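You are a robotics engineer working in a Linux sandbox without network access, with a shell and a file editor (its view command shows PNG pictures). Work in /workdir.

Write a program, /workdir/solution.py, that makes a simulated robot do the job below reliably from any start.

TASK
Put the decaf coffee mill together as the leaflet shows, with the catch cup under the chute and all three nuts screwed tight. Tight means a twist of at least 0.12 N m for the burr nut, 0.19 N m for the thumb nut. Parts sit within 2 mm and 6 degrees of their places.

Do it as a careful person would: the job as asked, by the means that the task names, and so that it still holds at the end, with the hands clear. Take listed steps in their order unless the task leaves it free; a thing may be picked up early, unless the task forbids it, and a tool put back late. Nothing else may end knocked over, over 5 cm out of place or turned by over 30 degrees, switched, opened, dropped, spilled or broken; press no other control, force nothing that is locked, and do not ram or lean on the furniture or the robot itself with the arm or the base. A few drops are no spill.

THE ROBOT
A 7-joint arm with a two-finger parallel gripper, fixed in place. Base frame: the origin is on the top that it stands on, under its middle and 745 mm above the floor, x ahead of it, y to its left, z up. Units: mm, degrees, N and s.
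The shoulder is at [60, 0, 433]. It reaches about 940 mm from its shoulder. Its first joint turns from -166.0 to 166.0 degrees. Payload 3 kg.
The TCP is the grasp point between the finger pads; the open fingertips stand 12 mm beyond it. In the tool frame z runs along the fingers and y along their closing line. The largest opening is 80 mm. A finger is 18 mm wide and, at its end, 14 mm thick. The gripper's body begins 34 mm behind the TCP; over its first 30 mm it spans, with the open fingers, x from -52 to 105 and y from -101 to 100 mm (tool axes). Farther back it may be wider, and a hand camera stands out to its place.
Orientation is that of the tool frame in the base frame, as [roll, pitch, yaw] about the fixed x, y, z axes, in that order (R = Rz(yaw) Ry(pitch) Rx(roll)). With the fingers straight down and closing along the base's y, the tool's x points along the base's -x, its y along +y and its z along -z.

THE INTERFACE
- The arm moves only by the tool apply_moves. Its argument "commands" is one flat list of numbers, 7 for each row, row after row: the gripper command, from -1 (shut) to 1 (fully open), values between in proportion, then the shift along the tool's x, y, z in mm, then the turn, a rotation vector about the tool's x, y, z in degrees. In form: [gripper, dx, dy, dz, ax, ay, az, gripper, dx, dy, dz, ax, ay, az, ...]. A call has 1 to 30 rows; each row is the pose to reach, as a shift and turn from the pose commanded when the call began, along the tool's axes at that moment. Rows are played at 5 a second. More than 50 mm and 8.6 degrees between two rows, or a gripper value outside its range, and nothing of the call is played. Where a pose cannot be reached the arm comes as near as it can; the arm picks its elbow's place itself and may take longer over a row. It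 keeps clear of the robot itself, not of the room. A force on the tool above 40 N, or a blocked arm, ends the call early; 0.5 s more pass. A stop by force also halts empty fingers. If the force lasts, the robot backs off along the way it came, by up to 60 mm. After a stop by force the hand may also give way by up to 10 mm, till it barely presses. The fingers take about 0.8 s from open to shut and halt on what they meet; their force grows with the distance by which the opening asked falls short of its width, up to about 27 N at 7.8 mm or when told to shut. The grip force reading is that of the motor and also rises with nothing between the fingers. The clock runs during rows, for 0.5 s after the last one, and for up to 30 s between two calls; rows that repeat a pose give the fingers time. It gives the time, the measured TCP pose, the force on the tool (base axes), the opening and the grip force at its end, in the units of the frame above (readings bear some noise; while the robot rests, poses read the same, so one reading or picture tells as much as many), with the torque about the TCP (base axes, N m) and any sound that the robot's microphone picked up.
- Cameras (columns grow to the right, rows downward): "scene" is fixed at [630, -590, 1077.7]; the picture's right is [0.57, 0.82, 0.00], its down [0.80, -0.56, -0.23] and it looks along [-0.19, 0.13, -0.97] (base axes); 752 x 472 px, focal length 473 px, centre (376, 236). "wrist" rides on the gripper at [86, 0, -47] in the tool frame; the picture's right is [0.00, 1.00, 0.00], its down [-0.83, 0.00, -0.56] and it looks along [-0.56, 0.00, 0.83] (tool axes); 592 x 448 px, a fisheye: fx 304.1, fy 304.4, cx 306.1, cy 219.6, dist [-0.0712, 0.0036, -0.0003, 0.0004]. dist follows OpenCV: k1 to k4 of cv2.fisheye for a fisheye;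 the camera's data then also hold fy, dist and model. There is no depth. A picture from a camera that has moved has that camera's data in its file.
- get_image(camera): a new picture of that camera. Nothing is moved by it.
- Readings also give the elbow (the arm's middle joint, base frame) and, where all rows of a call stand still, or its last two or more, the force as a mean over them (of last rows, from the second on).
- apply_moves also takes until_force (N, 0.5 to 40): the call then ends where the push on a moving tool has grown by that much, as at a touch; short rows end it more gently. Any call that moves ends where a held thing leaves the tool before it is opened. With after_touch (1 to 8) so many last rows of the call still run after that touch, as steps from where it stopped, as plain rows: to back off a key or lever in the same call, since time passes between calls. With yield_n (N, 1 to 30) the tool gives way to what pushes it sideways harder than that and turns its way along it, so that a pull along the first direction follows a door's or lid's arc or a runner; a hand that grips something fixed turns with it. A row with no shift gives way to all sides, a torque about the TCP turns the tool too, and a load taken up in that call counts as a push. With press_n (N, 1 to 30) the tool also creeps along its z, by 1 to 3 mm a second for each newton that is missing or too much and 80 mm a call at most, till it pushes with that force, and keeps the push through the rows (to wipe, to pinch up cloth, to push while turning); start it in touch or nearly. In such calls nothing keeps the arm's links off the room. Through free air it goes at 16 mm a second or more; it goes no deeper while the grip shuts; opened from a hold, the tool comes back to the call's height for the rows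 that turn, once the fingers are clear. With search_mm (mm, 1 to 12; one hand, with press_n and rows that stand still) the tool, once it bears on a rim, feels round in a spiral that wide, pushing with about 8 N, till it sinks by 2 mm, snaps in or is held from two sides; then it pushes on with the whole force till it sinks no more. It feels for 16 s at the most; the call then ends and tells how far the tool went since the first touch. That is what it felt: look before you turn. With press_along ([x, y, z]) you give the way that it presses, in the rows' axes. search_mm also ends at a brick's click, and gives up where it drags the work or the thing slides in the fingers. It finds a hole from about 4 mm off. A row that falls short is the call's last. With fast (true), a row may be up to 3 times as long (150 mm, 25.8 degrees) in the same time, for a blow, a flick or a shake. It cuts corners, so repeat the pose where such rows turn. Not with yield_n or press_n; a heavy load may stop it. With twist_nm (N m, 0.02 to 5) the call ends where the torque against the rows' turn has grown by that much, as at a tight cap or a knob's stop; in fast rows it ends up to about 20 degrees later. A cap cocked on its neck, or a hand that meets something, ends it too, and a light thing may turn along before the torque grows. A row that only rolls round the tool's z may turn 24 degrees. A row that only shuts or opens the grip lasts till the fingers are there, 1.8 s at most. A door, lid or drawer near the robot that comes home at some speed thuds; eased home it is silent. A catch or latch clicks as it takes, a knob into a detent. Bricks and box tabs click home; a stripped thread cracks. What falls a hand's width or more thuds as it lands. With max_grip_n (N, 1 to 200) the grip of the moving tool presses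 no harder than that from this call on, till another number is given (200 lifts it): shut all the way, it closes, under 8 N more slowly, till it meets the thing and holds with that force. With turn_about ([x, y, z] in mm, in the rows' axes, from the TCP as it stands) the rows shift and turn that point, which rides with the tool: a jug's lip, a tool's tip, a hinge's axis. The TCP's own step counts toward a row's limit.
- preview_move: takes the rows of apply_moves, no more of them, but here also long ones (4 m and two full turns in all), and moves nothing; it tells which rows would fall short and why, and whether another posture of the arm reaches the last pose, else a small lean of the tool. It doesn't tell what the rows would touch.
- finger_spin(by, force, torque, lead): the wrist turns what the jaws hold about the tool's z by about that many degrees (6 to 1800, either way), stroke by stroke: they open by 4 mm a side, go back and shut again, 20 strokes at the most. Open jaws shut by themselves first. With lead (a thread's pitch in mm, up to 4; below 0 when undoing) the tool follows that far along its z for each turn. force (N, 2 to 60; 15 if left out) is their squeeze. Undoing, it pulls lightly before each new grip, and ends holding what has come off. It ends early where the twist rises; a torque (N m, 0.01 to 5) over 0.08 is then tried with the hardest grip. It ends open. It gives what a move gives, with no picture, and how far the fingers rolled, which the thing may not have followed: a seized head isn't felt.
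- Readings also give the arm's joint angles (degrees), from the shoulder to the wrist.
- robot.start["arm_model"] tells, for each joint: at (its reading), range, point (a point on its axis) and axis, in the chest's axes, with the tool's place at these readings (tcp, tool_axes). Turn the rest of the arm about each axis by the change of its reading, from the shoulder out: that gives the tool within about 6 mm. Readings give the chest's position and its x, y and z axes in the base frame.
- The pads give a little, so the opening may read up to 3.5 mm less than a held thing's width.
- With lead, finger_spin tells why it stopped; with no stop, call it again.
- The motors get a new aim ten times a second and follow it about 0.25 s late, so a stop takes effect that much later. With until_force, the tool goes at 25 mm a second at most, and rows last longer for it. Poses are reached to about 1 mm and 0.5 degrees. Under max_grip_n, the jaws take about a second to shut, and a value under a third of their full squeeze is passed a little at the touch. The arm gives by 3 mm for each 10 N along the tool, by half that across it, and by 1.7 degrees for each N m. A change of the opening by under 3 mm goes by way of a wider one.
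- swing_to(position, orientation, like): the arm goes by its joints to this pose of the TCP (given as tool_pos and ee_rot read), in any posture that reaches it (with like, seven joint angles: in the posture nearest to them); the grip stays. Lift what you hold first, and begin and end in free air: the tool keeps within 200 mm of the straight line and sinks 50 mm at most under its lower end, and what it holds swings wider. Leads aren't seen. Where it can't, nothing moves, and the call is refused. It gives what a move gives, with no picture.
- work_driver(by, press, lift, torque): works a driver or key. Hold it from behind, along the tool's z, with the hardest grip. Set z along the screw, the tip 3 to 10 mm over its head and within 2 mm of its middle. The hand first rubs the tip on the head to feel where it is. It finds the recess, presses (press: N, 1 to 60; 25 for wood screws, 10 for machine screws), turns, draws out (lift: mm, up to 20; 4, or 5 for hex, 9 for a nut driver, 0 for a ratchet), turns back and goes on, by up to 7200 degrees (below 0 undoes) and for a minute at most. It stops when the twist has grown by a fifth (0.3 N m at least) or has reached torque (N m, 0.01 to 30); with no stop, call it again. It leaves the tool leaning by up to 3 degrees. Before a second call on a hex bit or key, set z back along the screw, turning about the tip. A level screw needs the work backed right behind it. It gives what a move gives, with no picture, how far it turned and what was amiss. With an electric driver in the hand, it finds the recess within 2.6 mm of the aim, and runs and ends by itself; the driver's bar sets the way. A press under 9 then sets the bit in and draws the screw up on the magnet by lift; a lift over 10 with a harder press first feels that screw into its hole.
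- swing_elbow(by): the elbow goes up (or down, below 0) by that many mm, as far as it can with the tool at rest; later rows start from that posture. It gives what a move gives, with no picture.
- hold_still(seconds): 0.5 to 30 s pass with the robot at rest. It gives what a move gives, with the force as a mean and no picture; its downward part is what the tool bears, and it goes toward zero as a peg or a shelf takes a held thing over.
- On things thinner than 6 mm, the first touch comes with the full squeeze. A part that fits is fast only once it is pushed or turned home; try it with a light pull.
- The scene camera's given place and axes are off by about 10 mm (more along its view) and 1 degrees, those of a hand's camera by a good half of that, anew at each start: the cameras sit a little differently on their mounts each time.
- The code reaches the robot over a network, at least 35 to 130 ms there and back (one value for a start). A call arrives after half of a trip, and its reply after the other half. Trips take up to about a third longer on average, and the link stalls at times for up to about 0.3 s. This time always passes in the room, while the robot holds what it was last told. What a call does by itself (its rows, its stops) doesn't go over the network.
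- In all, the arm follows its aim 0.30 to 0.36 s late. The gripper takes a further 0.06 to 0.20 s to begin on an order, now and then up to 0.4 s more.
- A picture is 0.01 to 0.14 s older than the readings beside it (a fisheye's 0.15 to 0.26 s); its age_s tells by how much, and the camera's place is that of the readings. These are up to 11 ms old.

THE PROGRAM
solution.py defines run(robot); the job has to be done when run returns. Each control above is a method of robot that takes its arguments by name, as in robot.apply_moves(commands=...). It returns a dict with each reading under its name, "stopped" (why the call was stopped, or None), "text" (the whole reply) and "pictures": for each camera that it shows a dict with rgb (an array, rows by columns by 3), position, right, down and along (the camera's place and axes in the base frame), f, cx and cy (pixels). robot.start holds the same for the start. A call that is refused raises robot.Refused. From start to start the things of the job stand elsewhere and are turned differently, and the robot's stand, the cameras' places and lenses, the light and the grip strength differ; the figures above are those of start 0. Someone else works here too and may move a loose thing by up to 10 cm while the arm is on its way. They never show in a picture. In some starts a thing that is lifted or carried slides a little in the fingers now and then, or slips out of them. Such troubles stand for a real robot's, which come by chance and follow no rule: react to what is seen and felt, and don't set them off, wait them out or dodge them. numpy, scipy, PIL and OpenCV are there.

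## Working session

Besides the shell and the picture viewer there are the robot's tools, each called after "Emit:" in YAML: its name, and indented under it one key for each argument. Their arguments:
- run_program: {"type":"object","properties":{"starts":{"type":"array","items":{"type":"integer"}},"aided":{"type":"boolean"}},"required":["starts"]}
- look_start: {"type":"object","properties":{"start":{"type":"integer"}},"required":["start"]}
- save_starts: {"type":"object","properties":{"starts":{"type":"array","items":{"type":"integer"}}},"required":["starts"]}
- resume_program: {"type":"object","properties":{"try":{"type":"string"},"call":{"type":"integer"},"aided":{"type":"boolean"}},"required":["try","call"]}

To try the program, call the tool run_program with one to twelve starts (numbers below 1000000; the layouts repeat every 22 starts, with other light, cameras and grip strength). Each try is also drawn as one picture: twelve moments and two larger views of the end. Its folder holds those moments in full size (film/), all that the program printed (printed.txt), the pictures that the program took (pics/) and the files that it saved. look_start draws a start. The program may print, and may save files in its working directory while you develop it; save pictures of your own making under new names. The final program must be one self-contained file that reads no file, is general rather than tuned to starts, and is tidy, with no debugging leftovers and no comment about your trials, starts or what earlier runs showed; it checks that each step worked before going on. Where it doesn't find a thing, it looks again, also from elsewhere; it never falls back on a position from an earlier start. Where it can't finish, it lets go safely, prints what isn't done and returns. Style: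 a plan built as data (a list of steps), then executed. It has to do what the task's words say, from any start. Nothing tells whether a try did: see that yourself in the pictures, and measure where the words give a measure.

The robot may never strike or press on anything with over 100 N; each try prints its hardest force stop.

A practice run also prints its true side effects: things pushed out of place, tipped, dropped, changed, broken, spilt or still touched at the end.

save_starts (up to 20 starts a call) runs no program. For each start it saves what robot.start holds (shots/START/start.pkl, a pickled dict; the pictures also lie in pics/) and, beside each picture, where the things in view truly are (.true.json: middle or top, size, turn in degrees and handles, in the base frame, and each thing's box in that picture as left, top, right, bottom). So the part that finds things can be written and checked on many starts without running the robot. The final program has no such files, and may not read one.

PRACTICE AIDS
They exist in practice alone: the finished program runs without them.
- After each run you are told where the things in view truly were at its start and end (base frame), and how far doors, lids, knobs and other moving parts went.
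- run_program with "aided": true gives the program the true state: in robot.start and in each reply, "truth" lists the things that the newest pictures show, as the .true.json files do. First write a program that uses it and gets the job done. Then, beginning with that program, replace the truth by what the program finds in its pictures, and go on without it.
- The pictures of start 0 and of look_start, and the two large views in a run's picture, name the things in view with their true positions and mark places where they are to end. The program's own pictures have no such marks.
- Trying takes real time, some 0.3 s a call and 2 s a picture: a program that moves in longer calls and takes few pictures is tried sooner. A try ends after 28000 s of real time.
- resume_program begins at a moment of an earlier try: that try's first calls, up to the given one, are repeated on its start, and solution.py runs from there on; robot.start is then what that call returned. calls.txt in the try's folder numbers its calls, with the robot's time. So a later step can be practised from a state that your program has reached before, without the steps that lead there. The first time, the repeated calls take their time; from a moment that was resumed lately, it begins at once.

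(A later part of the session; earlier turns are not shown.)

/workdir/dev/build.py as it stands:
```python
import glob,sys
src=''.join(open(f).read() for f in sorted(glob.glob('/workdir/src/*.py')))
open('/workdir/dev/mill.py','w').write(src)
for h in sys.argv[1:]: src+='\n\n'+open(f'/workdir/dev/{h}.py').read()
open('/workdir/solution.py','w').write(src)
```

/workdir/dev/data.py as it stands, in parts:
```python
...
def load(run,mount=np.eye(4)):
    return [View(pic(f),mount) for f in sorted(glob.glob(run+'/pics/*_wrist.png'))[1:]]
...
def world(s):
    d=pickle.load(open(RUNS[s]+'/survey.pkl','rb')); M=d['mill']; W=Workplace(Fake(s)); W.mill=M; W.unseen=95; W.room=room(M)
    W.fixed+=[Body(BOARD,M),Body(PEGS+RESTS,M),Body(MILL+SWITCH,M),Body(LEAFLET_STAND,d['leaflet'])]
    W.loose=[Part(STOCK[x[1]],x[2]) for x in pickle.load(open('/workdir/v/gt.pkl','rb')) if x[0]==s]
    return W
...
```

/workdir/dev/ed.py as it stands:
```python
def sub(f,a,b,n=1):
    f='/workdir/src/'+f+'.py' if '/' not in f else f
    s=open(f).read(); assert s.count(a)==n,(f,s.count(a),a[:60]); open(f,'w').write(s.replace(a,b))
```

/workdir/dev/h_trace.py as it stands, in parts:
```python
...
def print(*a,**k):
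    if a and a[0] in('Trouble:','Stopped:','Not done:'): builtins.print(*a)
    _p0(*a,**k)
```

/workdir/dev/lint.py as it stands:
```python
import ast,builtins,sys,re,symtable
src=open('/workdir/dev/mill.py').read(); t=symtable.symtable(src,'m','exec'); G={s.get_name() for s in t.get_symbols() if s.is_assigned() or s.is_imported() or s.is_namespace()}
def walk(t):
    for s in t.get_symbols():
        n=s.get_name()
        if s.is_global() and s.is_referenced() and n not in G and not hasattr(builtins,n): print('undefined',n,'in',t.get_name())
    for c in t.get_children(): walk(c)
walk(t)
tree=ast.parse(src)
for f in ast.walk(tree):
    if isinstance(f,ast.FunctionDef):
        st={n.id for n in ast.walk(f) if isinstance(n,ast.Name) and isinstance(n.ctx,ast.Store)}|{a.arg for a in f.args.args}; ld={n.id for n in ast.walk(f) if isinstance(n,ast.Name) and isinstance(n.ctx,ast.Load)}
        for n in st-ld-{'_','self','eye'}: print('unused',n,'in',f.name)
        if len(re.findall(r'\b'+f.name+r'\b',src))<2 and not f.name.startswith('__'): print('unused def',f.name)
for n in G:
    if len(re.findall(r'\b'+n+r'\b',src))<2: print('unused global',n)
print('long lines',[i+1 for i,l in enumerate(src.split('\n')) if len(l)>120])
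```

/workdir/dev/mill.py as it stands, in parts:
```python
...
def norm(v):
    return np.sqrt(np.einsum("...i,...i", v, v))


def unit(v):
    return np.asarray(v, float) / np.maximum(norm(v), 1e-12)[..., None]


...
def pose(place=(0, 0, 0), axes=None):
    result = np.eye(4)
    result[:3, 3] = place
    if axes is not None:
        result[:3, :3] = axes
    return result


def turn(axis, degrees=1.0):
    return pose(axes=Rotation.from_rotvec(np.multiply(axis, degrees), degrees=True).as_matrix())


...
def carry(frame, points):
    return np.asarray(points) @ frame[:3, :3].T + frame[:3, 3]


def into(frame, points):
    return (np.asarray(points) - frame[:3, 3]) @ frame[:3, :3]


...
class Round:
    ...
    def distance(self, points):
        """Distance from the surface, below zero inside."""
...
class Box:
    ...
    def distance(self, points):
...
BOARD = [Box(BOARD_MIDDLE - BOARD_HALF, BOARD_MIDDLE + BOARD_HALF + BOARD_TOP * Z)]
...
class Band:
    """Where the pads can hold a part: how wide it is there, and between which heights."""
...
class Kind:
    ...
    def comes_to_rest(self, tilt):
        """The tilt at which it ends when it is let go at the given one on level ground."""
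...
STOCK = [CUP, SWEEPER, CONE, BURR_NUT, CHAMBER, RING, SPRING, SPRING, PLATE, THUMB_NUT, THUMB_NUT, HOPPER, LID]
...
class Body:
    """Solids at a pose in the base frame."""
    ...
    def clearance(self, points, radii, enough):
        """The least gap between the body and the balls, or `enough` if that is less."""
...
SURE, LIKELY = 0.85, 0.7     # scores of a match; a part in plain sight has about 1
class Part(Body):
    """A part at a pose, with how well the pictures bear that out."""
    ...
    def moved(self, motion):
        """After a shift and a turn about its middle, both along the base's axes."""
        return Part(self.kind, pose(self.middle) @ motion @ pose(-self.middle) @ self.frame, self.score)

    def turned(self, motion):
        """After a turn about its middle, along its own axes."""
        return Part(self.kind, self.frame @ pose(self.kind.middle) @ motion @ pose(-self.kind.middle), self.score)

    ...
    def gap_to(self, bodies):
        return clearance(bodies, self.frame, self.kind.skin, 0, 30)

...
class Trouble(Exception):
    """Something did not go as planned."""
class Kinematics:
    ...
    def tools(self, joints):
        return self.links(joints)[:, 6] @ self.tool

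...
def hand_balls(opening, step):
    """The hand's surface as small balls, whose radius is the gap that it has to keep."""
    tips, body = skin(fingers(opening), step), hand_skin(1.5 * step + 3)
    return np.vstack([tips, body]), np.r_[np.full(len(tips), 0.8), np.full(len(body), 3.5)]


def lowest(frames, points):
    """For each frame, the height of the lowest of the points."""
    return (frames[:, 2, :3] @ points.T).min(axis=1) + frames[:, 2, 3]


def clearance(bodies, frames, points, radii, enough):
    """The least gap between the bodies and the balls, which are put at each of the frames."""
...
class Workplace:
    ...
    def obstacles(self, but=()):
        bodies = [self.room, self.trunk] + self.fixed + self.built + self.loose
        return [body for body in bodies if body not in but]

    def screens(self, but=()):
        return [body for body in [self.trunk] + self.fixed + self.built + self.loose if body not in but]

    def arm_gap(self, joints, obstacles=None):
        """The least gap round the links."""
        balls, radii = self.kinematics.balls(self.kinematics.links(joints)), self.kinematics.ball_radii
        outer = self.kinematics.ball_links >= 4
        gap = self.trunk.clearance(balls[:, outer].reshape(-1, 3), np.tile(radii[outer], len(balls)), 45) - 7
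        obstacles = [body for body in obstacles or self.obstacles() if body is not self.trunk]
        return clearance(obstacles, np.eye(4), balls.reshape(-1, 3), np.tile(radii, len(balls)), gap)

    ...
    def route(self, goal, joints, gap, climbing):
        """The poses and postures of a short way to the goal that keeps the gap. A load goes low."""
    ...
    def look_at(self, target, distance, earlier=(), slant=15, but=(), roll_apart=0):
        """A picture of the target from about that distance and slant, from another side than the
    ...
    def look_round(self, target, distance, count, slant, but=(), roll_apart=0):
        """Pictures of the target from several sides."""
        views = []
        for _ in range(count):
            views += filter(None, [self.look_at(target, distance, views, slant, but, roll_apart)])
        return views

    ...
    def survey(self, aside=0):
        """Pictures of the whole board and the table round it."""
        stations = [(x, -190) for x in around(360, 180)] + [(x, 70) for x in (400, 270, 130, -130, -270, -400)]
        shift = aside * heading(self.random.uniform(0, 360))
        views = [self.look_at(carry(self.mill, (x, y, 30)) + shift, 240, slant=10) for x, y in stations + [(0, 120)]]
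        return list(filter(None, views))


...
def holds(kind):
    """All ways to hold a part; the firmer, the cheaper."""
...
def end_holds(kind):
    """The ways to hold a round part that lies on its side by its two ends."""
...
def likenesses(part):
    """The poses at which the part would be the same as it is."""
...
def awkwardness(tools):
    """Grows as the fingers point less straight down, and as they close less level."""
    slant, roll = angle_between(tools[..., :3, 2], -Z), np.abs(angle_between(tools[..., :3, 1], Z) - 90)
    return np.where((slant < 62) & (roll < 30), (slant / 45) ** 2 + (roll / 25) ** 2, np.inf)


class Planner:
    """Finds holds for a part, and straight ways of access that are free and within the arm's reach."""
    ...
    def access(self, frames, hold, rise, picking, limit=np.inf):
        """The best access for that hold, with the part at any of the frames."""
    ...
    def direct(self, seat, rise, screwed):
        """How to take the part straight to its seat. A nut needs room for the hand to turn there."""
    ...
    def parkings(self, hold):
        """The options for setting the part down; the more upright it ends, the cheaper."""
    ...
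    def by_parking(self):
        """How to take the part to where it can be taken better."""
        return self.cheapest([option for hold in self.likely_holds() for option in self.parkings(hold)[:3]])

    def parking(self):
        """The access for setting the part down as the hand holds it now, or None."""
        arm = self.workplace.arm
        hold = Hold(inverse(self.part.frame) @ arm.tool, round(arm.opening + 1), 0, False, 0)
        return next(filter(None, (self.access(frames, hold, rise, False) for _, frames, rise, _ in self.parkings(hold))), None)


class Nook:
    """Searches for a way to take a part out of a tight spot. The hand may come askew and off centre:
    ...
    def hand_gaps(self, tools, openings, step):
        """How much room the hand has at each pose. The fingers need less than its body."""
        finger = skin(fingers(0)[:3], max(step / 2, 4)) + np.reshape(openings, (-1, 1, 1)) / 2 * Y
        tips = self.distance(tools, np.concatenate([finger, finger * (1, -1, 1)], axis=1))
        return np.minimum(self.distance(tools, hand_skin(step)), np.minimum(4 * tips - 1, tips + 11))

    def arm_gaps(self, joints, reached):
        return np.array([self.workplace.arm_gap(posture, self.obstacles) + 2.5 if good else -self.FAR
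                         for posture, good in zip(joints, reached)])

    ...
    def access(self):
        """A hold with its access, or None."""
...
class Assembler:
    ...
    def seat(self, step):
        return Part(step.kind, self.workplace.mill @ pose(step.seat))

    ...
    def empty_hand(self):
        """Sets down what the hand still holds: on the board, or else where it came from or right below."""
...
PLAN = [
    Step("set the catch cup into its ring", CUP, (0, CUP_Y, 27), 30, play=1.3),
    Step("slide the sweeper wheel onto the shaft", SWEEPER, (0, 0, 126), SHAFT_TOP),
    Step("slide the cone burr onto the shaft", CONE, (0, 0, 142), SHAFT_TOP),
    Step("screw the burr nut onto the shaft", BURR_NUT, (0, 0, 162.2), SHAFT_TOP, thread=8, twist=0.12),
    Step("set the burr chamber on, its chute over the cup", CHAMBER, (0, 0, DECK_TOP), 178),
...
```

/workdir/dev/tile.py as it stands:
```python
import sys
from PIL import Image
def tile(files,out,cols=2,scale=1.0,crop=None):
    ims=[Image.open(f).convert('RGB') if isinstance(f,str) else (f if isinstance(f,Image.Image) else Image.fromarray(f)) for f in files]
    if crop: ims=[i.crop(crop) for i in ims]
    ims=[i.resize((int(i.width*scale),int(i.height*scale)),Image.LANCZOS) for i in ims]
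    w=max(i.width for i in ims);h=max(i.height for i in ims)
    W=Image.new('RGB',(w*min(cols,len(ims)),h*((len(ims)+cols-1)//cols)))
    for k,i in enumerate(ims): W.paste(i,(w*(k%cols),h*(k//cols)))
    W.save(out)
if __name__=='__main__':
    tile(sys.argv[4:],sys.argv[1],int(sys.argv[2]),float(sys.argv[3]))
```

```bash
cd /workdir; cat src/e_find.py; cat runs/02[23]*/log.txt | grep -o -i "sound[^|]*" | cut -c1-60 | sort | uniq -c | sort -rn | head -5
```

```text
# ---------------------------------------------------------------------------------------------
# Finding the parts
# ---------------------------------------------------------------------------------------------

SURE, LIKELY = 0.85, 0.7     # scores of a match; a part in plain sight has about 1


class Part(Body):
    """A part at a pose, with how well the pictures bear that out."""

    def __init__(self, kind, frame, score=0.0):
        super().__init__(kind.solids, frame)
        self.kind, self.score = kind, score
        self.tilt = angle_between(frame[:3, 2], Z)

    def moved(self, motion):
        """After a shift and a turn about its middle, both along the base's axes."""
        return Part(self.kind, pose(self.middle) @ motion @ pose(-self.middle) @ self.frame, self.score)

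    def turned(self, motion):
        """After a turn about its middle, along its own axes."""
        return Part(self.kind, self.frame @ pose(self.kind.middle) @ motion @ pose(-self.kind.middle), self.score)

    def rests_level(self):
        """Whether it lies as it would on level ground."""
        return min(abs(self.tilt - rest) for rest in self.kind.rests) < 1

    def gap_to(self, bodies):
        return clearance(bodies, self.frame, self.kind.skin, 0, 30)

    def rated(self, views, screens=()):
        score = edge_score(views, self, screens=screens)[0]
        points = carry(self.frame, self.kind.skin[::3])
        warm = np.concatenate([view.warm(points[view.shows(points, screens)]) for view in views])
        agrees = (warm.sum() > 0.4 * len(warm)) == self.kind.warm
        return Part(self.kind, self.frame, score / self.kind.clarity * (1 if agrees else 0.6))

    def fitted(self, views, spans=(4, 3, 2, 2, 1.5), screens=(), stiffness=(1, 1, 1, 0.1, 0.1, 0.1), axes=np.eye(3)):
        """Moved so that its outline lies on the pictures' edges. The stiffness holds it back in
        each shift and turn along the axes."""
        part, strain, stiffness = self, np.zeros(6), np.array(stiffness)
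        for span in spans:
            equations = [edge_equations(view, part, span, screens) for view in views]
            points, slopes, misses, weights = map(np.concatenate, zip(*equations))
            terms = motion_terms(pose(part.middle, axes), points, slopes)
            step = robust_step(terms, misses, weights, 0.25 * span, stiffness, 0.2 * strain)
            part, strain = part.moved(nudge(np.r_[axes @ step[:3], axes @ step[3:]])), strain + step
        return part.rated(views, screens)


class Spot:
    """A place where a part may lie, with the pictures that show it best and the ground under it."""

    HALF = 150

    def __init__(self, place, views, bodies, count=5):
        self.place, self.bodies, self.views = place, bodies, []
        merits = {view: view.grain(place) ** -2 for view in views if view.shows(place[None], bodies)[0]}
        while merits and len(self.views) < count:
            best = max(merits, key=merits.get)
            self.views.append(best)
            merits = {view: merit * min(0.3 + angle_between(view.eye - place, best.eye - place) / 40, 1)
                      for view, merit in merits.items() if view is not best}
        patch = place + lattice(around(15, 3), around(15, 3), [0]).reshape(-1, 3)
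        self.warmth = np.sum([view.warm(patch).mean() / len(self.views) for view in self.views])
        cells = lattice(around(self.HALF, 2), around(self.HALF, 2), [0])[:, :, 0] + place * (1, 1, 0)
        sky = place + 1e4 * Z
        self.ground = np.zeros(cells.shape[:2], np.float32)
        for body in bodies:
            for solid, middle in zip(body.solids, body.middles):
                if solid not in PEGS and middle[2] < place[2] + 5 and norm(middle - place) < solid.reach + 80:
                    share = solid.hit(into(body.frame, sky), (cells.reshape(-1, 3) - sky) @ body.frame[:3, :3])
                    heights = (1 - share.reshape(self.ground.shape)) * sky[2]
                    self.ground = np.maximum(self.ground, np.where(heights < place[2] + 15, heights, 0))

    def may_hold(self, kind):
        return bool(self.views) and (self.warmth > 0.12 if kind.warm else self.warmth < 0.4)

    def ground_under(self, points):
        cell = np.clip((points[..., :2] - self.place[:2] + self.HALF + 1) / 2, 0, self.HALF).astype(int)
        return self.ground[cell[..., 0], cell[..., 1]]

    def slid(self, part, radius, slack):
        """The part at the place on the ground, within the radius, where it matches best."""
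        grain = np.mean([view.grain(self.place) for view in self.views])
        steps = around(radius, (1 + slack) * grain)
        shifts = lattice(steps, steps, [0]).reshape(-1, 3)
        shifts = shifts[norm(shifts) <= radius + 1]
        hull = carry(part.frame, part.kind.hull)
        hull = hull[hull[:, 2] < hull[:, 2].min() + 14]
        shifts[:, 2] = np.max(self.ground_under(hull + shifts[:, None]) - hull[:, 2], axis=1)
        scores = edge_score(self.views[:4], part, shifts, slack, max(3, 0.18 * part.kind.reach / grain))
        return Part(part.kind, pose(shifts[scores.argmax()]) @ part.frame, scores.max())

    def spun(self, part, radius):
        """The part at the turn about its own axis at which it matches best."""
        step = 7.5 if part.kind.keyed else 45
        flips = [0] if part.kind.reversible else [0, 180]
        tries = [self.slid(part.turned(turn(X, flip) @ turn(Z, spin)), radius, 2 if part.kind.keyed else 0)
                 for spin in np.arange(0, part.kind.period, step) for flip in flips]
        return best_of(tries) or part

    def search(self, kind, tilts, radius):
        """The best match for a part of that kind at one of the tilts."""
        step = tilt_step(kind)
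        upright = Part(kind, pose(self.place - kind.middle))
        if kind.keyed:
            upright, radius = self.spun(upright, radius), 25
            upright = upright.turned(turn(Y, 180)) if upright.tilt > 90 else upright
        tries = [self.slid(upright.moved(turn(heading(way), tilt)), radius, 3)
                 for tilt in tilts for way in 360 * spaced(360 * np.sin(np.radians(tilt)), step)]
        tries = sorted(tries, key=lambda part: -part.score)[:6]
        tries = [self.spun(part, 4).fitted(self.views, (6, 4, 3), self.bodies) for part in tries]
        return best_of([self.settled(part) for part in sorted(tries, key=lambda part: -part.score)[:2]])

    def settled(self, part):
        """Fitted closely. A part that lies nearly as it would on level ground is taken to lie so."""
        if part.kind.reversible and part.tilt > 90:
            part = part.turned(turn(X, 180))
        part = self.judged(part.fitted(self.views, screens=self.bodies))
        rest = min(part.kind.rests, key=lambda tilt: abs(tilt - part.tilt))
        level = part.moved(turn(unit(np.cross(Z, part.frame[:3, 2])), rest - part.tilt))
        if abs(rest - part.tilt) < 10 and abs(self.hover(level)) < 3:
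            level = level.moved(pose(-self.hover(level) * Z))
            level = self.judged(level.fitted(self.views, (2, 1.5, 1.5), self.bodies, (1, 1, 1e7, 1e7, 1e7, 0.1)))
            part = level if level.score > part.score - 0.03 else part
        return part

    def judged(self, part):
        """With less of a score if it floats, or is sunk into something."""
        fault = max(abs(self.hover(part)), -part.gap_to(self.bodies))
        return Part(part.kind, part.frame, part.score * np.interp(fault, (1.8, 4), (1, 0.7)))

    def hover(self, part):
        """How high the part is over the ground."""
        hull = carry(part.frame, part.kind.hull)
        ground = np.min([self.ground_under(hull + side) for side in 2 * heading(np.arange(45, 360, 90))], axis=0)
        return np.min(hull[:, 2] - ground)


def best_of(parts):
    return max(parts, key=lambda part: part.score, default=None)


def tilt_step(kind):
    return np.clip(500 / kind.solids[0].reach, 12, 22)


def likely_tilts(kind, tier):
    """Upright, then as it may rest on level ground, then leaning, then anyhow."""
    rests = [tilt for tilt in kind.rests[1:] if tilt <= 90 or not kind.reversible]
    anyhow = np.arange(0, 90 if kind.reversible else 180, tilt_step(kind))
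    return ([0], rests + list(anyhow[1:3]), anyhow[3:])[tier]


def raised_places(views, mill, area, table, outlined, covered):
    """Places within the area (low and high corner in the mill's frame) at which the pictures agree
    on edges above the ground that no known body accounts for. The clearest come first."""
    cell = 2
    grid = carry(mill, lattice(*[np.arange(area[0][k], area[1][k], cell) for k in (0, 1)], [0])[:, :, 0])
    size = grid.shape[1::-1]
    coarse = cv2.resize(grid, None, fx=0.2, fy=0.2, interpolation=cv2.INTER_AREA)
    layers = []
    for view in views:
        known = view.uncovered([table])
        for body in outlined + [table]:
            known[view.index(view.trace(body, 1)[1])] = 1
        free = view.free * view.uncovered(covered) * (1 - cv2.dilate(known, np.ones((9, 9))))
        weight = np.minimum((view.eye[2] / norm(coarse - view.eye) / view.grain(coarse)) ** 2, 1.5)
        layers.append((view, cv2.resize(weight, size)[..., None].astype(np.float32),
                       np.dstack([view.edge_map(1).max(axis=0) / 255 * free, free]).astype(np.float32)))
    relief, height = np.zeros((2, *grid.shape[:2]))
    for z in np.arange(area[0][2], area[1][2], cell):
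        sums = sum(weight * sample(image, cv2.resize(view.project(coarse + z * Z).astype(np.float32), size))
                   for view, weight, image in layers)
        score = sums[..., 0] / (sums[..., 1] + 0.6) - 0.3
        better = score > relief
        points = grid[better] + z * Z
        better[better] = np.min([solid.distance(into(body.frame, points))
                                 for body in outlined for solid in body.solids], axis=0) > 4
        relief[better], height[better] = score[better], z
    relief = np.minimum(relief, 2 * ndimage.median_filter(relief, 9, mode="constant"))
    smooth, height = (cv2.GaussianBlur(image, (0, 0), 8 / cell) for image in (relief, relief * height))
    peaks = (smooth == ndimage.maximum_filter(smooth, 30 // cell)) & (smooth > 0.04)
    places = grid[peaks] + (height[peaks] / smooth[peaks])[:, None] * Z
    return places[np.argsort(-smooth[peaks])]


def identify(spots, kinds, least):
    """The parts of those kinds that lie at the spots."""
    kinds, found, tries = list(kinds), [], []
    for tier in range(3):
        for spot in spots:
            if not any(covers(part, spot.place) for part in found):
                tries += [spot.search(kind, likely_tilts(kind, tier), 6 + 0.8 * kind.solids[0].reach)
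                          for kind in set(kinds) if spot.may_hold(kind)]
        for part in sorted(tries, key=lambda part: (0.5 - part.score) * part.kind.clarity * part.kind.reach ** 0.5):
            enough = least if tier == 2 else max(least, SURE)
            if part.kind in kinds and part.score > enough and not any(overlap(part, other) for other in found):
                kinds.remove(part.kind)
                found.append(part)
    return found


def covers(part, place):
    """Whether the place lies within the part as seen from above."""
    points = np.vstack([carry(part.frame, part.kind.skin * share) for share in ((1, 1, 1), (0.6, 0.6, 1), (0.2, 0.2, 1))])
    return norm((points - place)[:, :2]).min() < 6


def overlap(part, other):
    return covers(other, part.middle) or covers(part, other.middle) or part.gap_to([other]) < -2.5


def as_held(view, part, tool):
    """The held part as the picture shows it: it may have slid down, or swung between the pads."""
    level = unit(np.cross(Z, tool[:3, 1]))
    axes = np.array([level, tool[:3, 1], np.cross(level, tool[:3, 1])]).T
    shifts = np.arange(0, 14, 0.5)[:, None] * axes[:, 2]
    tries = [part.fitted([view], (2, 1.5, 1.5), (), (1e4, 300, 300, 1e5, 1e5, 30), axes)]
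    for lean in around(36, 6):
        slid = Part(part.kind, tool @ turn(Y, lean) @ inverse(tool) @ part.frame)
        slid = slid.moved(pose(shifts[np.argmax(edge_score([view], slid, shifts, 2) - norm(shifts) / 200)]))
        stiffness = (100, 300, 3, 1e4, 3, 10) if lean else (1e4, 300, 3, 1e5, 1e5, 30)
        slid = slid.fitted([view], stiffness=stiffness, axes=axes)
        if not lean or angle_between(slid.frame[:3, 2], part.frame[:3, 2]) > 7:
            tries.append(Part(part.kind, slid.frame, slid.score - (0.33 if lean else 0.06)))
    return best_of(tries)
```

```bash
cd /workdir; python3 - <<'E'
import sys; sys.path.insert(0,'/workdir/dev')
from ed import sub
sub('i_hands','if seen.score < 0.55 * min(part.score, 1):','if seen.score < FAINT:')
sub('e_find','SURE, LIKELY = 0.85, 0.7     # scores','SURE, LIKELY, FAINT = 0.85, 0.7, 0.3         # scores')
E
python3 dev/build.py; cat > dev/u1.py <<'E'
from data import *
W0=int(sys.argv[1]); kinds=list(dict.fromkeys(STOCK))[int(sys.argv[2])::2]
rng=np.random.default_rng(W0)
def settle(kind,frame,z0=12):
    p=Part(kind,frame); r=kind.comes_to_rest(p.tilt)
    p=p.moved(turn(unit(np.cross(Z,p.frame[:3,2])+1e-9),r-p.tilt))
    p=p.moved(pose((z0-lowest(p.frame[None],kind.hull)[0])*Z))
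    return p.turned(turn(X,180)) if kind.reversible and p.tilt>90.5 else p
for kind in kinds:
  for tilt in kind.rests[1:]:
    W=world(W0); t=time.time(); i=next(i for i,s in enumerate(PLAN) if s.kind is kind); st=PLAN[i]
    for s in PLAN[:i+1]: W.loose.remove(next(p for p in W.loose if p.kind is s.kind))
    W.built=[Part(s.kind,W.mill@pose(s.seat)) for s in PLAN[:i]]
    while 1:
        p=settle(kind,W.mill@pose((rng.uniform(-300,300),rng.uniform(-190,50),40))@turn(Z,rng.uniform(0,360))@turn(X,tilt)@turn(Z,90))
        if p.gap_to([b for b in W.screens() if b.solids is not BOARD])>3: break
    seq=[]
    for n in range(7):
        W.loose.append(p); seq.append(int(round(p.tilt)))
        if Planner(W,p).direct(Part(kind,W.mill@pose(st.seat)),st.entry-st.seat[2]+18,st.twist>0): seq.append('ok'); break
        way=Planner(W,p).by_parking()
        if not way: way=Nook(W,p,W.obstacles([p]),3).access(); seq.append('N')
        if not way: seq.append('STUCK'); break
        W.loose.remove(p); W.tried.append(way[1].joints)
        W.arm.tool,W.arm.opening=way[1].way[-1],way[0].width-1
        put=Planner(W,Part(kind,W.arm.tool@way[1].held)).parking()
        if not put: seq.append('NOPARK'); break
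        W.tried.append(put.joints)
        f=put.way[0]@put.held; seq.append(f'({Part(kind,f).tilt:.0f})'); p=settle(kind,f)
    print(kind.name,*seq,f'{time.time()-t:.0f}s',flush=True)
E
cd dev; (timeout 560 python3 u1.py 9 0 > /tmp/o1 2>&1 & timeout 560 python3 u1.py 9 1 > /tmp/o2 2>&1; wait); cat /tmp/o1 /tmp/o2 | tail -40
```

```text
catch cup 90 (90) 90 ok 10s
catch cup 180 (90) 90 ok 4s
cone burr 112 (110) 112 (45) 0 ok 14s
cone burr 180 (110) 112 (50) 0 ok 12s
burr chamber 90 (5) 0 ok 6s
burr chamber 180 (90) 90 (90) 90 (90) 90 (5) 0 ok 15s
spring 90 ok 2s
spring 0 ok 5s
thumb nut 90 (10) 0 ok 7s
thumb nut 180 (105) 90 (90) 90 (10) 0 ok 23s
hopper lid 90 ok 2s
hopper lid 141 (90) 90 ok 5s
hopper lid 180 (90) 90 ok 4s
sweeper wheel 135 N (65) 0 ok 18s
sweeper wheel 180 (135) 135 (55) 0 ok 7s
burr nut 90 (90) 90 (10) 0 ok 13s
burr nut 180 (100) 90 (90) 90 (15) 0 ok 13s
ring burr 90 (20) 0 ok 57s
ring burr 180 (100) 90 (90) 90 (5) 0 ok 21s
bridge plate 90 ok 7s
bridge plate 0 ok 0s
hopper 76 ok 1s
Traceback (most recent call last):
  File "/workdir/dev/u1.py", line 22, in <module>
    if not way: way=Nook(W,p,W.obstacles([p]),3).access(); seq.append('N')
                    ~~~~^^^^^^^^^^^^^^^^^^^^^^^^
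  File "/workdir/dev/mill.py", line 1759, in __init__
    self.holds, tools = zip(*[(hold, tool) for hold in holds(part.kind)
    ^^^^^^^^^^^^^^^^^
ValueError: not enough values to unpack (expected 2, got 0)
```

```bash
cd /workdir; python3 - <<'E'
import sys; sys.path.insert(0,'/workdir/dev')
from ed import sub
sub('c_parts','[Band(60, 43, 79)]','[Band(60, 43, 79), Band(41.6, 7, 22)]')
sub('h_grasp','''        self.holds, tools = zip(*[(hold, tool) for hold in holds(part.kind)
                                  for tool in (frames @ hold.tool)[awkwardness(frames @ hold.tool) < np.inf]])
''','''        grips = [(hold, tool) for hold in holds(part.kind)
                 for tool in (frames @ hold.tool)[awkwardness(frames @ hold.tool) < np.inf]]
        if not grips:
            raise Trouble(f"the {part.kind.name} offers no hold")
        self.holds, tools = zip(*grips)
''')
E
python3 dev/build.py; cd dev; python3 -c "
from data import *
for k in dict.fromkeys(STOCK):
    bad=[t for t in range(0,181,10) if not any(awkwardness(likenesses(Part(k,turn(X,t)))@h.tool).min()<np.inf for h in holds(k))]
    print(k.name,k.rests,len(holds(k)),bad)
"; (timeout 500 python3 u1.py 15 1 > /tmp/o1 2>&1 & timeout 500 python3 u1.py 16 1 > /tmp/o2 2>&1; wait); cat /tmp/o1 /tmp/o2 | tail -40
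```

```text
catch cup [0, 90, 180] 717 []
sweeper wheel [0, 135, 180] 954 []
cone burr [0, 112, 180] 3845 []
burr nut [0, 90, 180] 4069 []
burr chamber [0, 90, 180] 2476 []
ring burr [0, 90, 180] 922 []
spring [0, 90, 180] 2197 []
bridge plate [0, 90, 180] 2222 []
thumb nut [0, 90, 180] 4695 []
hopper [0, 76, 180] 536 []
hopper lid [0, 90, 141, 180] 1460 []
sweeper wheel 135 (135) 135 (55) 0 ok 11s
sweeper wheel 180 (135) 135 (135) 135 (55) 0 ok 12s
burr nut 90 (15) 0 ok 7s
burr nut 180 (95) 90 (15) 0 ok 10s
ring burr 90 (90) 90 (15) 0 ok 46s
ring burr 180 (100) 90 (90) 90 (10) 0 ok 22s
bridge plate 90 ok 5s
bridge plate 0 ok 0s
hopper 76 ok 1s
hopper 180 (75) 76 ok 3s
sweeper wheel 135 N (60) 0 ok 19s
sweeper wheel 180 (135) 135 (55) 0 ok 7s
burr nut 90 (90) 90 (90) 90 (90) 90 (20) 0 ok 23s
burr nut 180 (100) 90 (15) 0 ok 10s
ring burr 90 (5) 0 ok 40s
ring burr 180 (95) 90 (90) 90 (15) 0 ok 29s
bridge plate 90 ok 4s
bridge plate 0 ok 0s
hopper 76 ok 3s
hopper 180 (75) 76 (75) 76 ok 10s
```

```bash
cd /workdir; awk 'length>120 {print FILENAME":"FNR": "$0}' src/*.py | sed 's/src\///'
```

```text
a_geometry.py:246:         return np.maximum(super().distance(points), np.max(into(self.frame, points) @ self.normals.T - self.levels, axis=1))
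c_parts.py:62: RING = Kind("ring burr", lathe((17.5, 0), (22.6, 0), (22.6, 8), (27, 8), (27, 21.9), (16.8, 21.9)), [Band(54, 8, 22)], 12.5)
c_parts.py:66:              [Band(56, 0, 8, shifts=(0, 14, -14, 30, -30, 46, -46)), Band(42.4, 0, 8, spins=(90,), shifts=(36.8, -36.8))],
e_find.py:209:     points = np.vstack([carry(part.frame, part.kind.skin * share) for share in ((1, 1, 1), (0.6, 0.6, 1), (0.2, 0.2, 1))])
f_arm.py:28:         balls += [(4, wrist - k * axis[4] + out * axis[5], r) for k, out, r in ((160, 45, 50), (80, 75, 45), (0, 75, 55))]
g_cell.py:344:         views = workplace.survey(60) + workplace.look_round(carry(workplace.mill, (0, 0, 40)), 330, 4, 35, workplace.screens())
h_grasp.py:54:     return found + [hold for hold in end_holds(kind) if clearance(bulk, hold.tool, *hand_balls(hold.width + 3, 4), 1) > 0.3]
h_grasp.py:135:         if (not reached.all() or np.ptp(postures, axis=0).max() > 40 or self.workplace.arm_gap(postures, self.obstacles) < 3
h_grasp.py:212:         return next(filter(None, (self.access(frames, hold, rise, False) for _, frames, rise, _ in self.parkings(hold))), None)
h_grasp.py:303:         return np.argsort(3 * self.costs[picks] + np.abs(play) @ self.prices - gaps - 4 * np.minimum(gaps - 4.5, 0))[:count]
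h_grasp.py:320:             gaps = np.min([self.hand_gaps(tools[keep], opening, 3), load[keep], self.arm_gaps(postures, reached)], axis=0)
i_hands.py:236:         views = workplace.look_round(seat.middle, 170, 2, 35, [part for part in workplace.built if part.kind is step.kind])
i_hands.py:287:                 self.workplace.look_at(carry(self.workplace.mill, (0, -40, 150)), 330, slant=30, but=self.workplace.screens())
```

```bash
cd /workdir; cat > /tmp/e5.py <<'E'
import sys; sys.path.insert(0,'/workdir/dev')
from ed import sub
sub('a_geometry','''        return np.maximum(super().distance(points), np.max(into(self.frame, points) @ self.normals.T - self.levels, axis=1))
''','''        beyond = into(self.frame, points) @ self.normals.T - self.levels
        return np.maximum(super().distance(points), beyond.max(axis=1))
''')
sub('c_parts','(16.8, 21.9)), [Band(54','(16.8, 21.9)),\n            [Band(54')
sub('c_parts','46, -46)), Band(42.4','46, -46)),\n              Band(42.4')
sub('e_find','''    points = np.vstack([carry(part.frame, part.kind.skin * share) for share in ((1, 1, 1), (0.6, 0.6, 1), (0.2, 0.2, 1))])
''','''    points = np.vstack([carry(part.frame, part.kind.skin * (share, share, 1)) for share in (1, 0.6, 0.2)])
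''')
sub('f_arm','''out * axis[5], r) for k, out''','''out * axis[5], r)
                  for k, out''')
sub('g_cell','''        views = workplace.survey(60) + workplace.look_round(carry(workplace.mill, (0, 0, 40)), 330, 4, 35, workplace.screens())
''','''        views = workplace.survey(60)
        views += workplace.look_round(carry(workplace.mill, (0, 0, 40)), 330, 4, 35, workplace.screens())
''')
sub('h_grasp','''    found, bulk = [], [Body(kind.solids + list(kind.extras))]
''','''    found, bulk = [], [Body(kind.solids + list(kind.extras))]
''')
sub('h_grasp','''            if contact >= min(4.5, span) and clearance(bulk, tool, *hand_balls(band.width + 3, 4), 1) > 0.3:
''','''            if contact >= min(4.5, span):
''')
sub('h_grasp','''    return found + [hold for hold in end_holds(kind) if clearance(bulk, hold.tool, *hand_balls(hold.width + 3, 4), 1) > 0.3]
''','''    return [hold for hold in found + end_holds(kind)
            if clearance(bulk, hold.tool, *hand_balls(hold.width + 3, 4), 1) > 0.3]
''')
sub('h_grasp','''        if (not reached.all() or np.ptp(postures, axis=0).max() > 40 or self.workplace.arm_gap(postures, self.obstacles) < 3
''','''        if (not reached.all() or np.ptp(postures, axis=0).max() > 40
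                or self.workplace.arm_gap(postures, self.obstacles) < 3
''')
sub('h_grasp','''        return next(filter(None, (self.access(frames, hold, rise, False) for _, frames, rise, _ in self.parkings(hold))), None)
''','''        return first(self.access(frames, hold, rise, False) for _, frames, rise, _ in self.parkings(hold))
''')
sub('g_cell','next(filter(None, (self.route(goal, joints, *manner) for manner in self.MANNERS)), None)','first(self.route(goal, joints, *manner) for manner in self.MANNERS)')
sub('a_geometry','''X, Y, Z = np.eye(3)
''','''X, Y, Z = np.eye(3)


def first(results):
    """The first of the results that is not None, if any."""
    return next((result for result in results if result is not None), None)
''')
sub('g_cell','next((part for part in self.workplace.loose if part.kind is kind), None)','first(part for part in self.workplace.loose if part.kind is kind)')
sub('i_hands','next(filter(shut_in, reversed(workplace.loose)), None)','first(filter(shut_in, reversed(workplace.loose)))')
sub('h_grasp','''        return np.argsort(3 * self.costs[picks] + np.abs(play) @ self.prices - gaps - 4 * np.minimum(gaps - 4.5, 0))[:count]
''','''        costs = 3 * self.costs[picks] + np.abs(play) @ self.prices - gaps - 4 * np.minimum(gaps - 4.5, 0)
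        return np.argsort(costs)[:count]
''')
sub('h_grasp','''            gaps = np.min([self.hand_gaps(tools[keep], opening, 3), load[keep], self.arm_gaps(postures, reached)], axis=0)
''','''            gaps = np.min([self.hand_gaps(tools[keep], opening, 3), load[keep], self.arm_gaps(postures, reached)], 0)
''')
sub('i_hands','''        views = workplace.look_round(seat.middle, 170, 2, 35, [part for part in workplace.built if part.kind is step.kind])
        workplace.built = [part for part in workplace.built if norm(part.middle - seat.middle) > 0.1]
''','''        built = min(workplace.built, key=lambda part: norm(part.middle - seat.middle))
        views = workplace.look_round(seat.middle, 170, 2, 35, [built])
        workplace.built.remove(built)
''')
sub('i_hands','''        """Takes the hand clear of the work."""
        if self.workplace.mill is not None:
            with contextlib.suppress(Trouble):
                self.workplace.look_at(carry(self.workplace.mill, (0, -40, 150)), 330, slant=30, but=self.workplace.screens())
''','''        """Takes the hand clear of the work."""
        workplace = self.workplace
        if workplace.mill is not None:
            with contextlib.suppress(Trouble):
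                self.empty_hand()
                workplace.look_at(carry(workplace.mill, (0, -40, 150)), 330, slant=30, but=workplace.screens())
''')
sub('i_hands','ATTEMPTS = 12','ATTEMPTS = 14')
sub('g_cell','''raise Trouble(f"the arm was stopped on its way: {self.arm.stopped}")''','''raise Trouble(self.arm.stopped.split(";")[0])''')
E
python3 /tmp/e5.py; python3 dev/build.py h_log h_trace; python3 dev/lint.py | head
```

```text
long lines []
```

Emit:
run_program:
  starts: [48,33,39,41,42,36,62,65]
  aided: true

```text
start 48: the program ran to its end; ended at 1674 s after 661 calls; force stops 0; side effects: none; picture: runs/024_start48/film.png
truly, at the start (base frame, mm): catch cup middle [769.0, -3.0, 37.0], turned 31.0 degrees; sweeper wheel middle [662.0, 34.0, 20.0], turned 78.0 degrees; cone burr middle [607.0, -151.0, 22.0], turned -163.0 degrees; burr chamber middle [712.0, -100.0, 28.0], turned 135.0 degrees; ring burr middle [698.0, -276.0, 23.0], turned 27.0 degrees; bridge plate middle [350.0, 53.0, 28.0], turned 135.0 degrees; spring middle [514.0, 199.0, 35.0], turned -158.0 degrees; spring middle [467.0, 82.0, 35.0], turned -164.0 degrees; hopper middle [230.0, 236.0, 40.0], turned 173.0 degrees; hopper lid middle [359.0, 191.0, 28.0], turned 117.0 degrees; burr nut middle [832.0, -216.0, 8.0], turned -16.0 degrees; thumb nut middle [566.0, 134.0, 19.0], turned 107.0 degrees; thumb nut middle [409.0, 260.0, 19.0], turned -93.0 degrees; mill base middle [496.0, -34.0, 100.0], turned 135.0 degrees; blue parts board middle [523.0, -7.0, 14.0], turned 135.0 degrees
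truly, at the end (base frame, mm): catch cup middle [525.0, -6.0, 58.0], turned -165.0 degrees; burr chamber middle [486.0, -44.0, 136.0], turned 134.0 degrees; bridge plate middle [474.0, -56.0, 170.0], turned 135.0 degrees; hopper middle [474.0, -56.0, 206.0], turned -172.0 degrees; hopper lid middle [475.0, -57.0, 254.0], turned -63.0 degrees; thumb nut middle [442.0, -25.0, 181.0], turned -109.0 degrees; thumb nut middle [505.0, -88.0, 181.0], turned -154.0 degrees; mill base middle [495.0, -35.0, 100.0], turned 135.0 degrees; blue parts board middle [523.0, -7.0, 14.0], turned 135.0 degrees; coffee mill leaflet middle [481.0, -427.0, 133.0], turned 142.0 degrees
Trouble: the held thing left the tool
Trouble: the held thing left the tool

start 33: the program ran to its end; ended at 1681 s after 640 calls; force stops 0; side effects: none; picture: runs/024_start33/film.png
truly, at the start (base frame, mm): catch cup middle [784.0, -181.0, 43.0], turned 166.0 degrees; sweeper wheel middle [680.0, -32.0, 20.0], turned -46.0 degrees; cone burr middle [368.0, 51.0, 22.0], turned -160.0 degrees; burr chamber middle [689.0, -319.0, 28.0], turned 21.0 degrees; ring burr middle [540.0, -265.0, 23.0], turned 179.0 degrees; bridge plate middle [315.0, 18.0, 28.0], turned 135.0 degrees; spring middle [417.0, 109.0, 35.0], turned 137.0 degrees; spring middle [547.0, 109.0, 35.0], turned 70.0 degrees; hopper middle [237.0, 110.0, 52.0], turned 135.0 degrees; hopper lid middle [303.0, 189.0, 28.0], turned 152.0 degrees; burr nut middle [588.0, -155.0, 20.0], turned -64.0 degrees; thumb nut middle [364.0, 250.0, 19.0], turned -8.0 degrees; thumb nut middle [237.0, 236.0, 7.0], turned -40.0 degrees; coffee mill leaflet middle [345.0, -364.0, 133.0], turned 137.0 degrees; mill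 base middle [460.0, -70.0, 100.0], turned 135.0 degrees; blue parts board middle [488.0, -42.0, 14.0], turned 135.0 degrees
truly, at the end (base frame, mm): catch cup middle [490.0, -40.0, 58.0], turned -150.0 degrees; burr chamber middle [452.0, -80.0, 136.0], turned 135.0 degrees; ring burr middle [439.0, -92.0, 155.0], turned 112.0 degrees; bridge plate middle [439.0, -91.0, 170.0], turned -45.0 degrees; hopper middle [439.0, -91.0, 206.0], turned 106.0 degrees; hopper lid middle [439.0, -91.0, 254.0], turned 156.0 degrees; thumb nut middle [470.0, -123.0, 181.0], turned -111.0 degrees; thumb nut middle [407.0, -61.0, 181.0], turned -121.0 degrees; mill base middle [460.0, -70.0, 100.0], turned 135.0 degrees; blue parts board middle [488.0, -42.0, 14.0], turned 135.0 degrees; coffee mill leaflet middle [345.0, -364.0, 133.0], turned 137.0 degrees
Trouble: the ring burr slipped out of the fingers
Trouble: the held thing left the tool

start 39: the program ran to its end; ended at 2151 s after 810 calls; force stops 0; side effects: none; picture: runs/024_start39/film.png
truly, at the start (base frame, mm): catch cup middle [318.0, -666.0, 43.0], turned 101.0 degrees; sweeper wheel middle [163.0, -563.0, 20.0], turned -70.0 degrees; cone burr middle [323.0, -764.0, 22.0], turned -82.0 degrees; burr chamber middle [229.0, -748.0, 28.0], turned 82.0 degrees; ring burr middle [229.0, -667.0, 23.0], turned 8.0 degrees; bridge plate middle [185.0, -260.0, 28.0], turned 90.0 degrees; spring middle [242.0, -137.0, 35.0], turned -146.0 degrees; spring middle [343.0, -374.0, 35.0], turned -128.0 degrees; hopper middle [86.0, -344.0, 40.0], turned 96.0 degrees; hopper lid middle [352.0, -95.0, 28.0], turned -142.0 degrees; burr nut middle [397.0, -668.0, 20.0], turned 59.0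 degrees; thumb nut middle [278.0, -521.0, 19.0], turned 143.0 degrees; thumb nut middle [250.0, -42.0, 7.0], turned 112.0 degrees; mill base middle [226.0, -425.0, 100.0], turned 90.0 degrees; blue parts board middle [265.0, -425.0, 14.0], turned 90.0 degrees
truly, at the end (base frame, mm): catch cup middle [266.0, -425.0, 58.0], turned -169.0 degrees; burr chamber middle [212.0, -424.0, 136.0], turned 89.0 degrees; bridge plate middle [195.0, -425.0, 170.0], turned 90.0 degrees; spring middle [195.0, -381.0, 143.0], turned -79.0 degrees; hopper middle [195.0, -425.0, 206.0], turned 156.0 degrees; hopper lid middle [195.0, -425.0, 254.0], turned -82.0 degrees; thumb nut middle [194.0, -469.0, 181.0], turned -160.0 degrees; thumb nut middle [195.0, -381.0, 181.0], turned -131.0 degrees; mill base middle [226.0, -425.0, 100.0], turned 90.0 degrees; blue parts board middle [265.0, -425.0, 14.0], turned 90.0 degrees
Trouble: the sweeper wheel is no longer where it was
Trouble: the held thing left the tool
Trouble: the thumb nut is no longer where it was
Trouble: the thumb nut is no longer where it was
Trouble: the thumb nut is no longer where it was
Trouble: the thumb nut is no longer where it was
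Trouble: the thumb nut is no longer where it was
Trouble: the thumb nut is no longer where it was
Trouble: the thumb nut is no longer where it was
Trouble: the thumb nut is no longer where it was
Trouble: the thumb nut is no longer where it was

start 41: the program ran to its end; ended at 2963 s after 861 calls; force stops 0; side effects: none; picture: runs/024_start41/film.png
truly, at the start (base frame, mm): catch cup middle [616.0, 58.0, 43.0], turned -131.0 degrees; sweeper wheel middle [583.0, 164.0, 15.0], turned -152.0 degrees; cone burr middle [567.0, -201.0, 22.0], turned -130.0 degrees; burr chamber middle [526.0, -93.0, 28.0], turned -98.0 degrees; ring burr middle [295.0, -24.0, 17.0], turned 159.0 degrees; bridge plate middle [279.0, 124.0, 28.0], turned 135.0 degrees; spring middle [536.0, 84.0, 35.0], turned -172.0 degrees; spring middle [411.0, 146.0, 35.0], turned -41.0 degrees; hopper middle [201.0, 216.0, 52.0], turned 135.0 degrees; hopper lid middle [374.0, 368.0, 25.0], turned 41.0 degrees; burr nut middle [656.0, -133.0, 20.0], turned -65.0 degrees; thumb nut middle [231.0, 46.0, 7.0], turned 106.0 degrees; thumb nut middle [443.0, 301.0, 10.0], turned -97.0 degrees; mill base middle [425.0, 36.0, 100.0], turned 135.0 degrees; coffee mill leaflet middle [397.0, -355.0, 133.0], turned 127.0 degrees; blue parts board middle [453.0, 64.0, 14.0], turned 135.0 degrees
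truly, at the end (base frame, mm): catch cup middle [454.0, 65.0, 58.0], turned -86.0 degrees; burr chamber middle [414.0, 27.0, 136.0], turned 135.0 degrees; ring burr middle [401.0, 15.0, 155.0], turned 158.0 degrees; bridge plate middle [403.0, 14.0, 170.0], turned -45.0 degrees; spring middle [372.0, 45.0, 143.0], turned 137.0 degrees; hopper middle [403.0, 14.0, 206.0], turned 90.0 degrees; hopper lid middle [402.0, 14.0, 254.0], turned 172.0 degrees; thumb nut middle [434.0, -17.0, 181.0], turned 45.0 degrees; thumb nut middle [371.0, 45.0, 181.0], turned 112.0 degrees; mill base middle [424.0, 36.0, 100.0], turned 135.0 degrees; blue parts board middle [452.0, 64.0, 14.0], turned 135.0 degrees; coffee mill leaflet middle [397.0, -355.0, 133.0], turned 127.0 degrees
Trouble: the cone burr is no longer where it was
Trouble: the spring slipped out of the fingers
Trouble: the thumb nut slipped out of the fingers
Trouble: the held thing left the tool
Trouble: the thumb nut does not get tight

start 42: the program ran to its end; ended at 1507 s after 518 calls; force stops 0; side effects: none; picture: runs/024_start42/film.png
truly, at the start (base frame, mm): catch cup middle [402.0, 457.0, 43.0], turned -91.0 degrees; sweeper wheel middle [592.0, 420.0, 20.0], turned 90.0 degrees; cone burr middle [297.0, 187.0, 10.0], turned -42.0 degrees; burr chamber middle [574.0, 523.0, 26.0], turned 70.0 degrees; ring burr middle [738.0, 467.0, 18.0], turned 64.0 degrees; bridge plate middle [210.0, 285.0, 28.0], turned -180.0 degrees; spring middle [187.0, 349.0, 35.0], turned 166.0 degrees; spring middle [245.0, 192.0, 23.0], turned -65.0 degrees; hopper middle [191.0, 418.0, 52.0], turned 110.0 degrees; hopper lid middle [62.0, 459.0, 28.0], turned -71.0 degrees; burr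 nut middle [711.0, 373.0, 20.0], turned -180.0 degrees; thumb nut middle [314.0, 540.0, 7.0], turned -173.0 degrees; thumb nut middle [232.0, 530.0, 7.0], turned 126.0 degrees; mill base middle [375.0, 326.0, 100.0], turned 180.0 degrees; blue parts board middle [375.0, 365.0, 14.0], turned 180.0 degrees
truly, at the end (base frame, mm): catch cup middle [376.0, 367.0, 58.0], turned -61.0 degrees; burr chamber middle [375.0, 312.0, 136.0], turned -179.0 degrees; bridge plate middle [376.0, 296.0, 170.0], turned 0.0 degrees; hopper middle [375.0, 295.0, 206.0], turned -175.0 degrees; hopper lid middle [375.0, 295.0, 254.0], turned -57.0 degrees; thumb nut middle [331.0, 295.0, 181.0], turned -75.0 degrees; thumb nut middle [419.0, 295.0, 181.0], turned -38.0 degrees; mill base middle [375.0, 326.0, 100.0], turned 180.0 degrees; blue parts board middle [375.0, 365.0, 14.0], turned 180.0 degrees; coffee mill leaflet middle [666.0, 60.0, 133.0], turned 169.0 degrees

start 36: the program ran to its end; ended at 1581 s after 539 calls; force stops 0; side effects: none; picture: runs/024_start36/film.png
truly, at the start (base frame, mm): catch cup middle [404.0, -744.0, 43.0], turned 161.0 degrees; sweeper wheel middle [408.0, -537.0, 20.0], turned 144.0 degrees; cone burr middle [217.0, -732.0, 22.0], turned -81.0 degrees; burr chamber middle [301.0, -683.0, 28.0], turned -109.0 degrees; ring burr middle [175.0, -660.0, 23.0], turned 115.0 degrees; bridge plate middle [185.0, -260.0, 28.0], turned 90.0 degrees; spring middle [370.0, -262.0, 35.0], turned 63.0 degrees; spring middle [249.0, -54.0, 23.0], turned -56.0 degrees; hopper middle [263.0, -296.0, 52.0], turned 94.0 degrees; hopper lid middle [399.0, -115.0, 28.0], turned 44.0 degrees; burr nut middle [428.0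, -379.0, 8.0], turned -144.0 degrees; thumb nut middle [357.0, -379.0, 19.0], turned -133.0 degrees; thumb nut middle [90.0, -298.0, 7.0], turned -22.0 degrees; mill base middle [226.0, -425.0, 100.0], turned 90.0 degrees; blue parts board middle [265.0, -425.0, 14.0], turned 90.0 degrees
truly, at the end (base frame, mm): catch cup middle [267.0, -425.0, 58.0], turned 26.0 degrees; burr chamber middle [212.0, -425.0, 136.0], turned 90.0 degrees; bridge plate middle [195.0, -426.0, 170.0], turned -90.0 degrees; spring middle [195.0, -380.0, 143.0], turned -125.0 degrees; hopper middle [195.0, -425.0, 206.0], turned 25.0 degrees; hopper lid middle [195.0, -425.0, 254.0], turned -167.0 degrees; thumb nut middle [195.0, -469.0, 181.0], turned 83.0 degrees; thumb nut middle [195.0, -381.0, 181.0], turned -134.0 degrees; mill base middle [226.0, -425.0, 100.0], turned 90.0 degrees; blue parts board middle [265.0, -425.0, 14.0], turned 90.0 degrees

start 62: the program ran to its end; ended at 1898 s after 729 calls; force stops 1, the hardest at 40 N; side effects: none; picture: runs/024_start62/film.png
truly, at the start (base frame, mm): catch cup middle [646.0, 319.0, 37.0], turned 90.0 degrees; sweeper wheel middle [461.0, 239.0, 20.0], turned 108.0 degrees; cone burr middle [168.0, 300.0, 22.0], turned 41.0 degrees; burr chamber middle [299.0, 454.0, 28.0], turned 88.0 degrees; ring burr middle [537.0, 263.0, 23.0], turned 151.0 degrees; bridge plate middle [110.0, 235.0, 28.0], turned -180.0 degrees; spring middle [210.0, 461.0, 35.0], turned 97.0 degrees; spring middle [-100.0, 265.0, 7.0], turned 95.0 degrees; hopper middle [-151.0, 349.0, 28.0], turned -74.0 degrees; hopper lid middle [58.0, 487.0, 22.0], turned -105.0 degrees; burr nut middle [472.0, 290.0, 20.0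], turned 91.0 degrees; thumb nut middle [254.0, 144.0, 7.0], turned 145.0 degrees; thumb nut middle [-11.0, 434.0, 19.0], turned -12.0 degrees; coffee mill leaflet middle [474.0, -29.0, 133.0], turned -177.0 degrees; mill base middle [275.0, 276.0, 100.0], turned -180.0 degrees; blue parts board middle [275.0, 315.0, 14.0], turned -180.0 degrees
truly, at the end (base frame, mm): catch cup middle [275.0, 317.0, 58.0], turned -15.0 degrees; burr chamber middle [276.0, 262.0, 136.0], turned -180.0 degrees; ring burr middle [276.0, 245.0, 155.0], turned -74.0 degrees; bridge plate middle [276.0, 246.0, 170.0], turned 180.0 degrees; hopper middle [275.0, 246.0, 206.0], turned -162.0 degrees; hopper lid middle [276.0, 246.0, 254.0], turned 31.0 degrees; thumb nut middle [319.0, 245.0, 181.0], turned -124.0 degrees; thumb nut middle [231.0, 245.0, 181.0], turned 158.0 degrees; mill base middle [275.0, 276.0, 100.0], turned 180.0 degrees; blue parts board middle [275.0, 315.0, 14.0], turned 180.0 degrees; coffee mill leaflet middle [474.0, -29.0, 133.0], turned -177.0 degrees
Trouble: the spring slipped out of the fingers
Trouble: the hand met something on its way to the spring

start 65: the program ran to its end; ended at 1557 s after 563 calls; force stops 0; side effects: none; picture: runs/024_start65/film.png
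truly, at the start (base frame, mm): catch cup middle [284.0, -719.0, 43.0], turned 84.0 degrees; sweeper wheel middle [383.0, -518.0, 20.0], turned 25.0 degrees; cone burr middle [154.0, -562.0, 22.0], turned -85.0 degrees; burr chamber middle [405.0, -639.0, 28.0], turned -180.0 degrees; ring burr middle [203.0, -756.0, 23.0], turned 30.0 degrees; bridge plate middle [185.0, -260.0, 28.0], turned 90.0 degrees; spring middle [238.0, -547.0, 35.0], turned 79.0 degrees; spring middle [286.0, -205.0, 35.0], turned -149.0 degrees; hopper middle [230.0, -15.0, 28.0], turned -169.0 degrees; hopper lid middle [358.0, -196.0, 28.0], turned 122.0 degrees; burr nut middle [239.0, -306.0, 20.0], turned 78.0 degrees; thumb nut middle [411.0, -391.0, 19.0], turned 80.0 degrees; thumb nut middle [106.0, -391.0, 12.0], turned -82.0 degrees; mill base middle [226.0, -425.0, 100.0], turned 90.0 degrees; blue parts board middle [265.0, -425.0, 14.0], turned 90.0 degrees
truly, at the end (base frame, mm): catch cup middle [267.0, -424.0, 58.0], turned 169.0 degrees; burr chamber middle [212.0, -424.0, 136.0], turned 90.0 degrees; bridge plate middle [195.0, -425.0, 170.0], turned 90.0 degrees; spring middle [195.0, -380.0, 143.0], turned 136.0 degrees; hopper middle [195.0, -426.0, 206.0], turned -158.0 degrees; hopper lid middle [194.0, -425.0, 254.0], turned -179.0 degrees; thumb nut middle [195.0, -469.0, 181.0], turned -66.0 degrees; thumb nut middle [195.0, -381.0, 181.0], turned -36.0 degrees; mill base middle [226.0, -425.0, 100.0], turned 90.0 degrees; blue parts board middle [265.0, -425.0, 14.0], turned 90.0 degrees
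```

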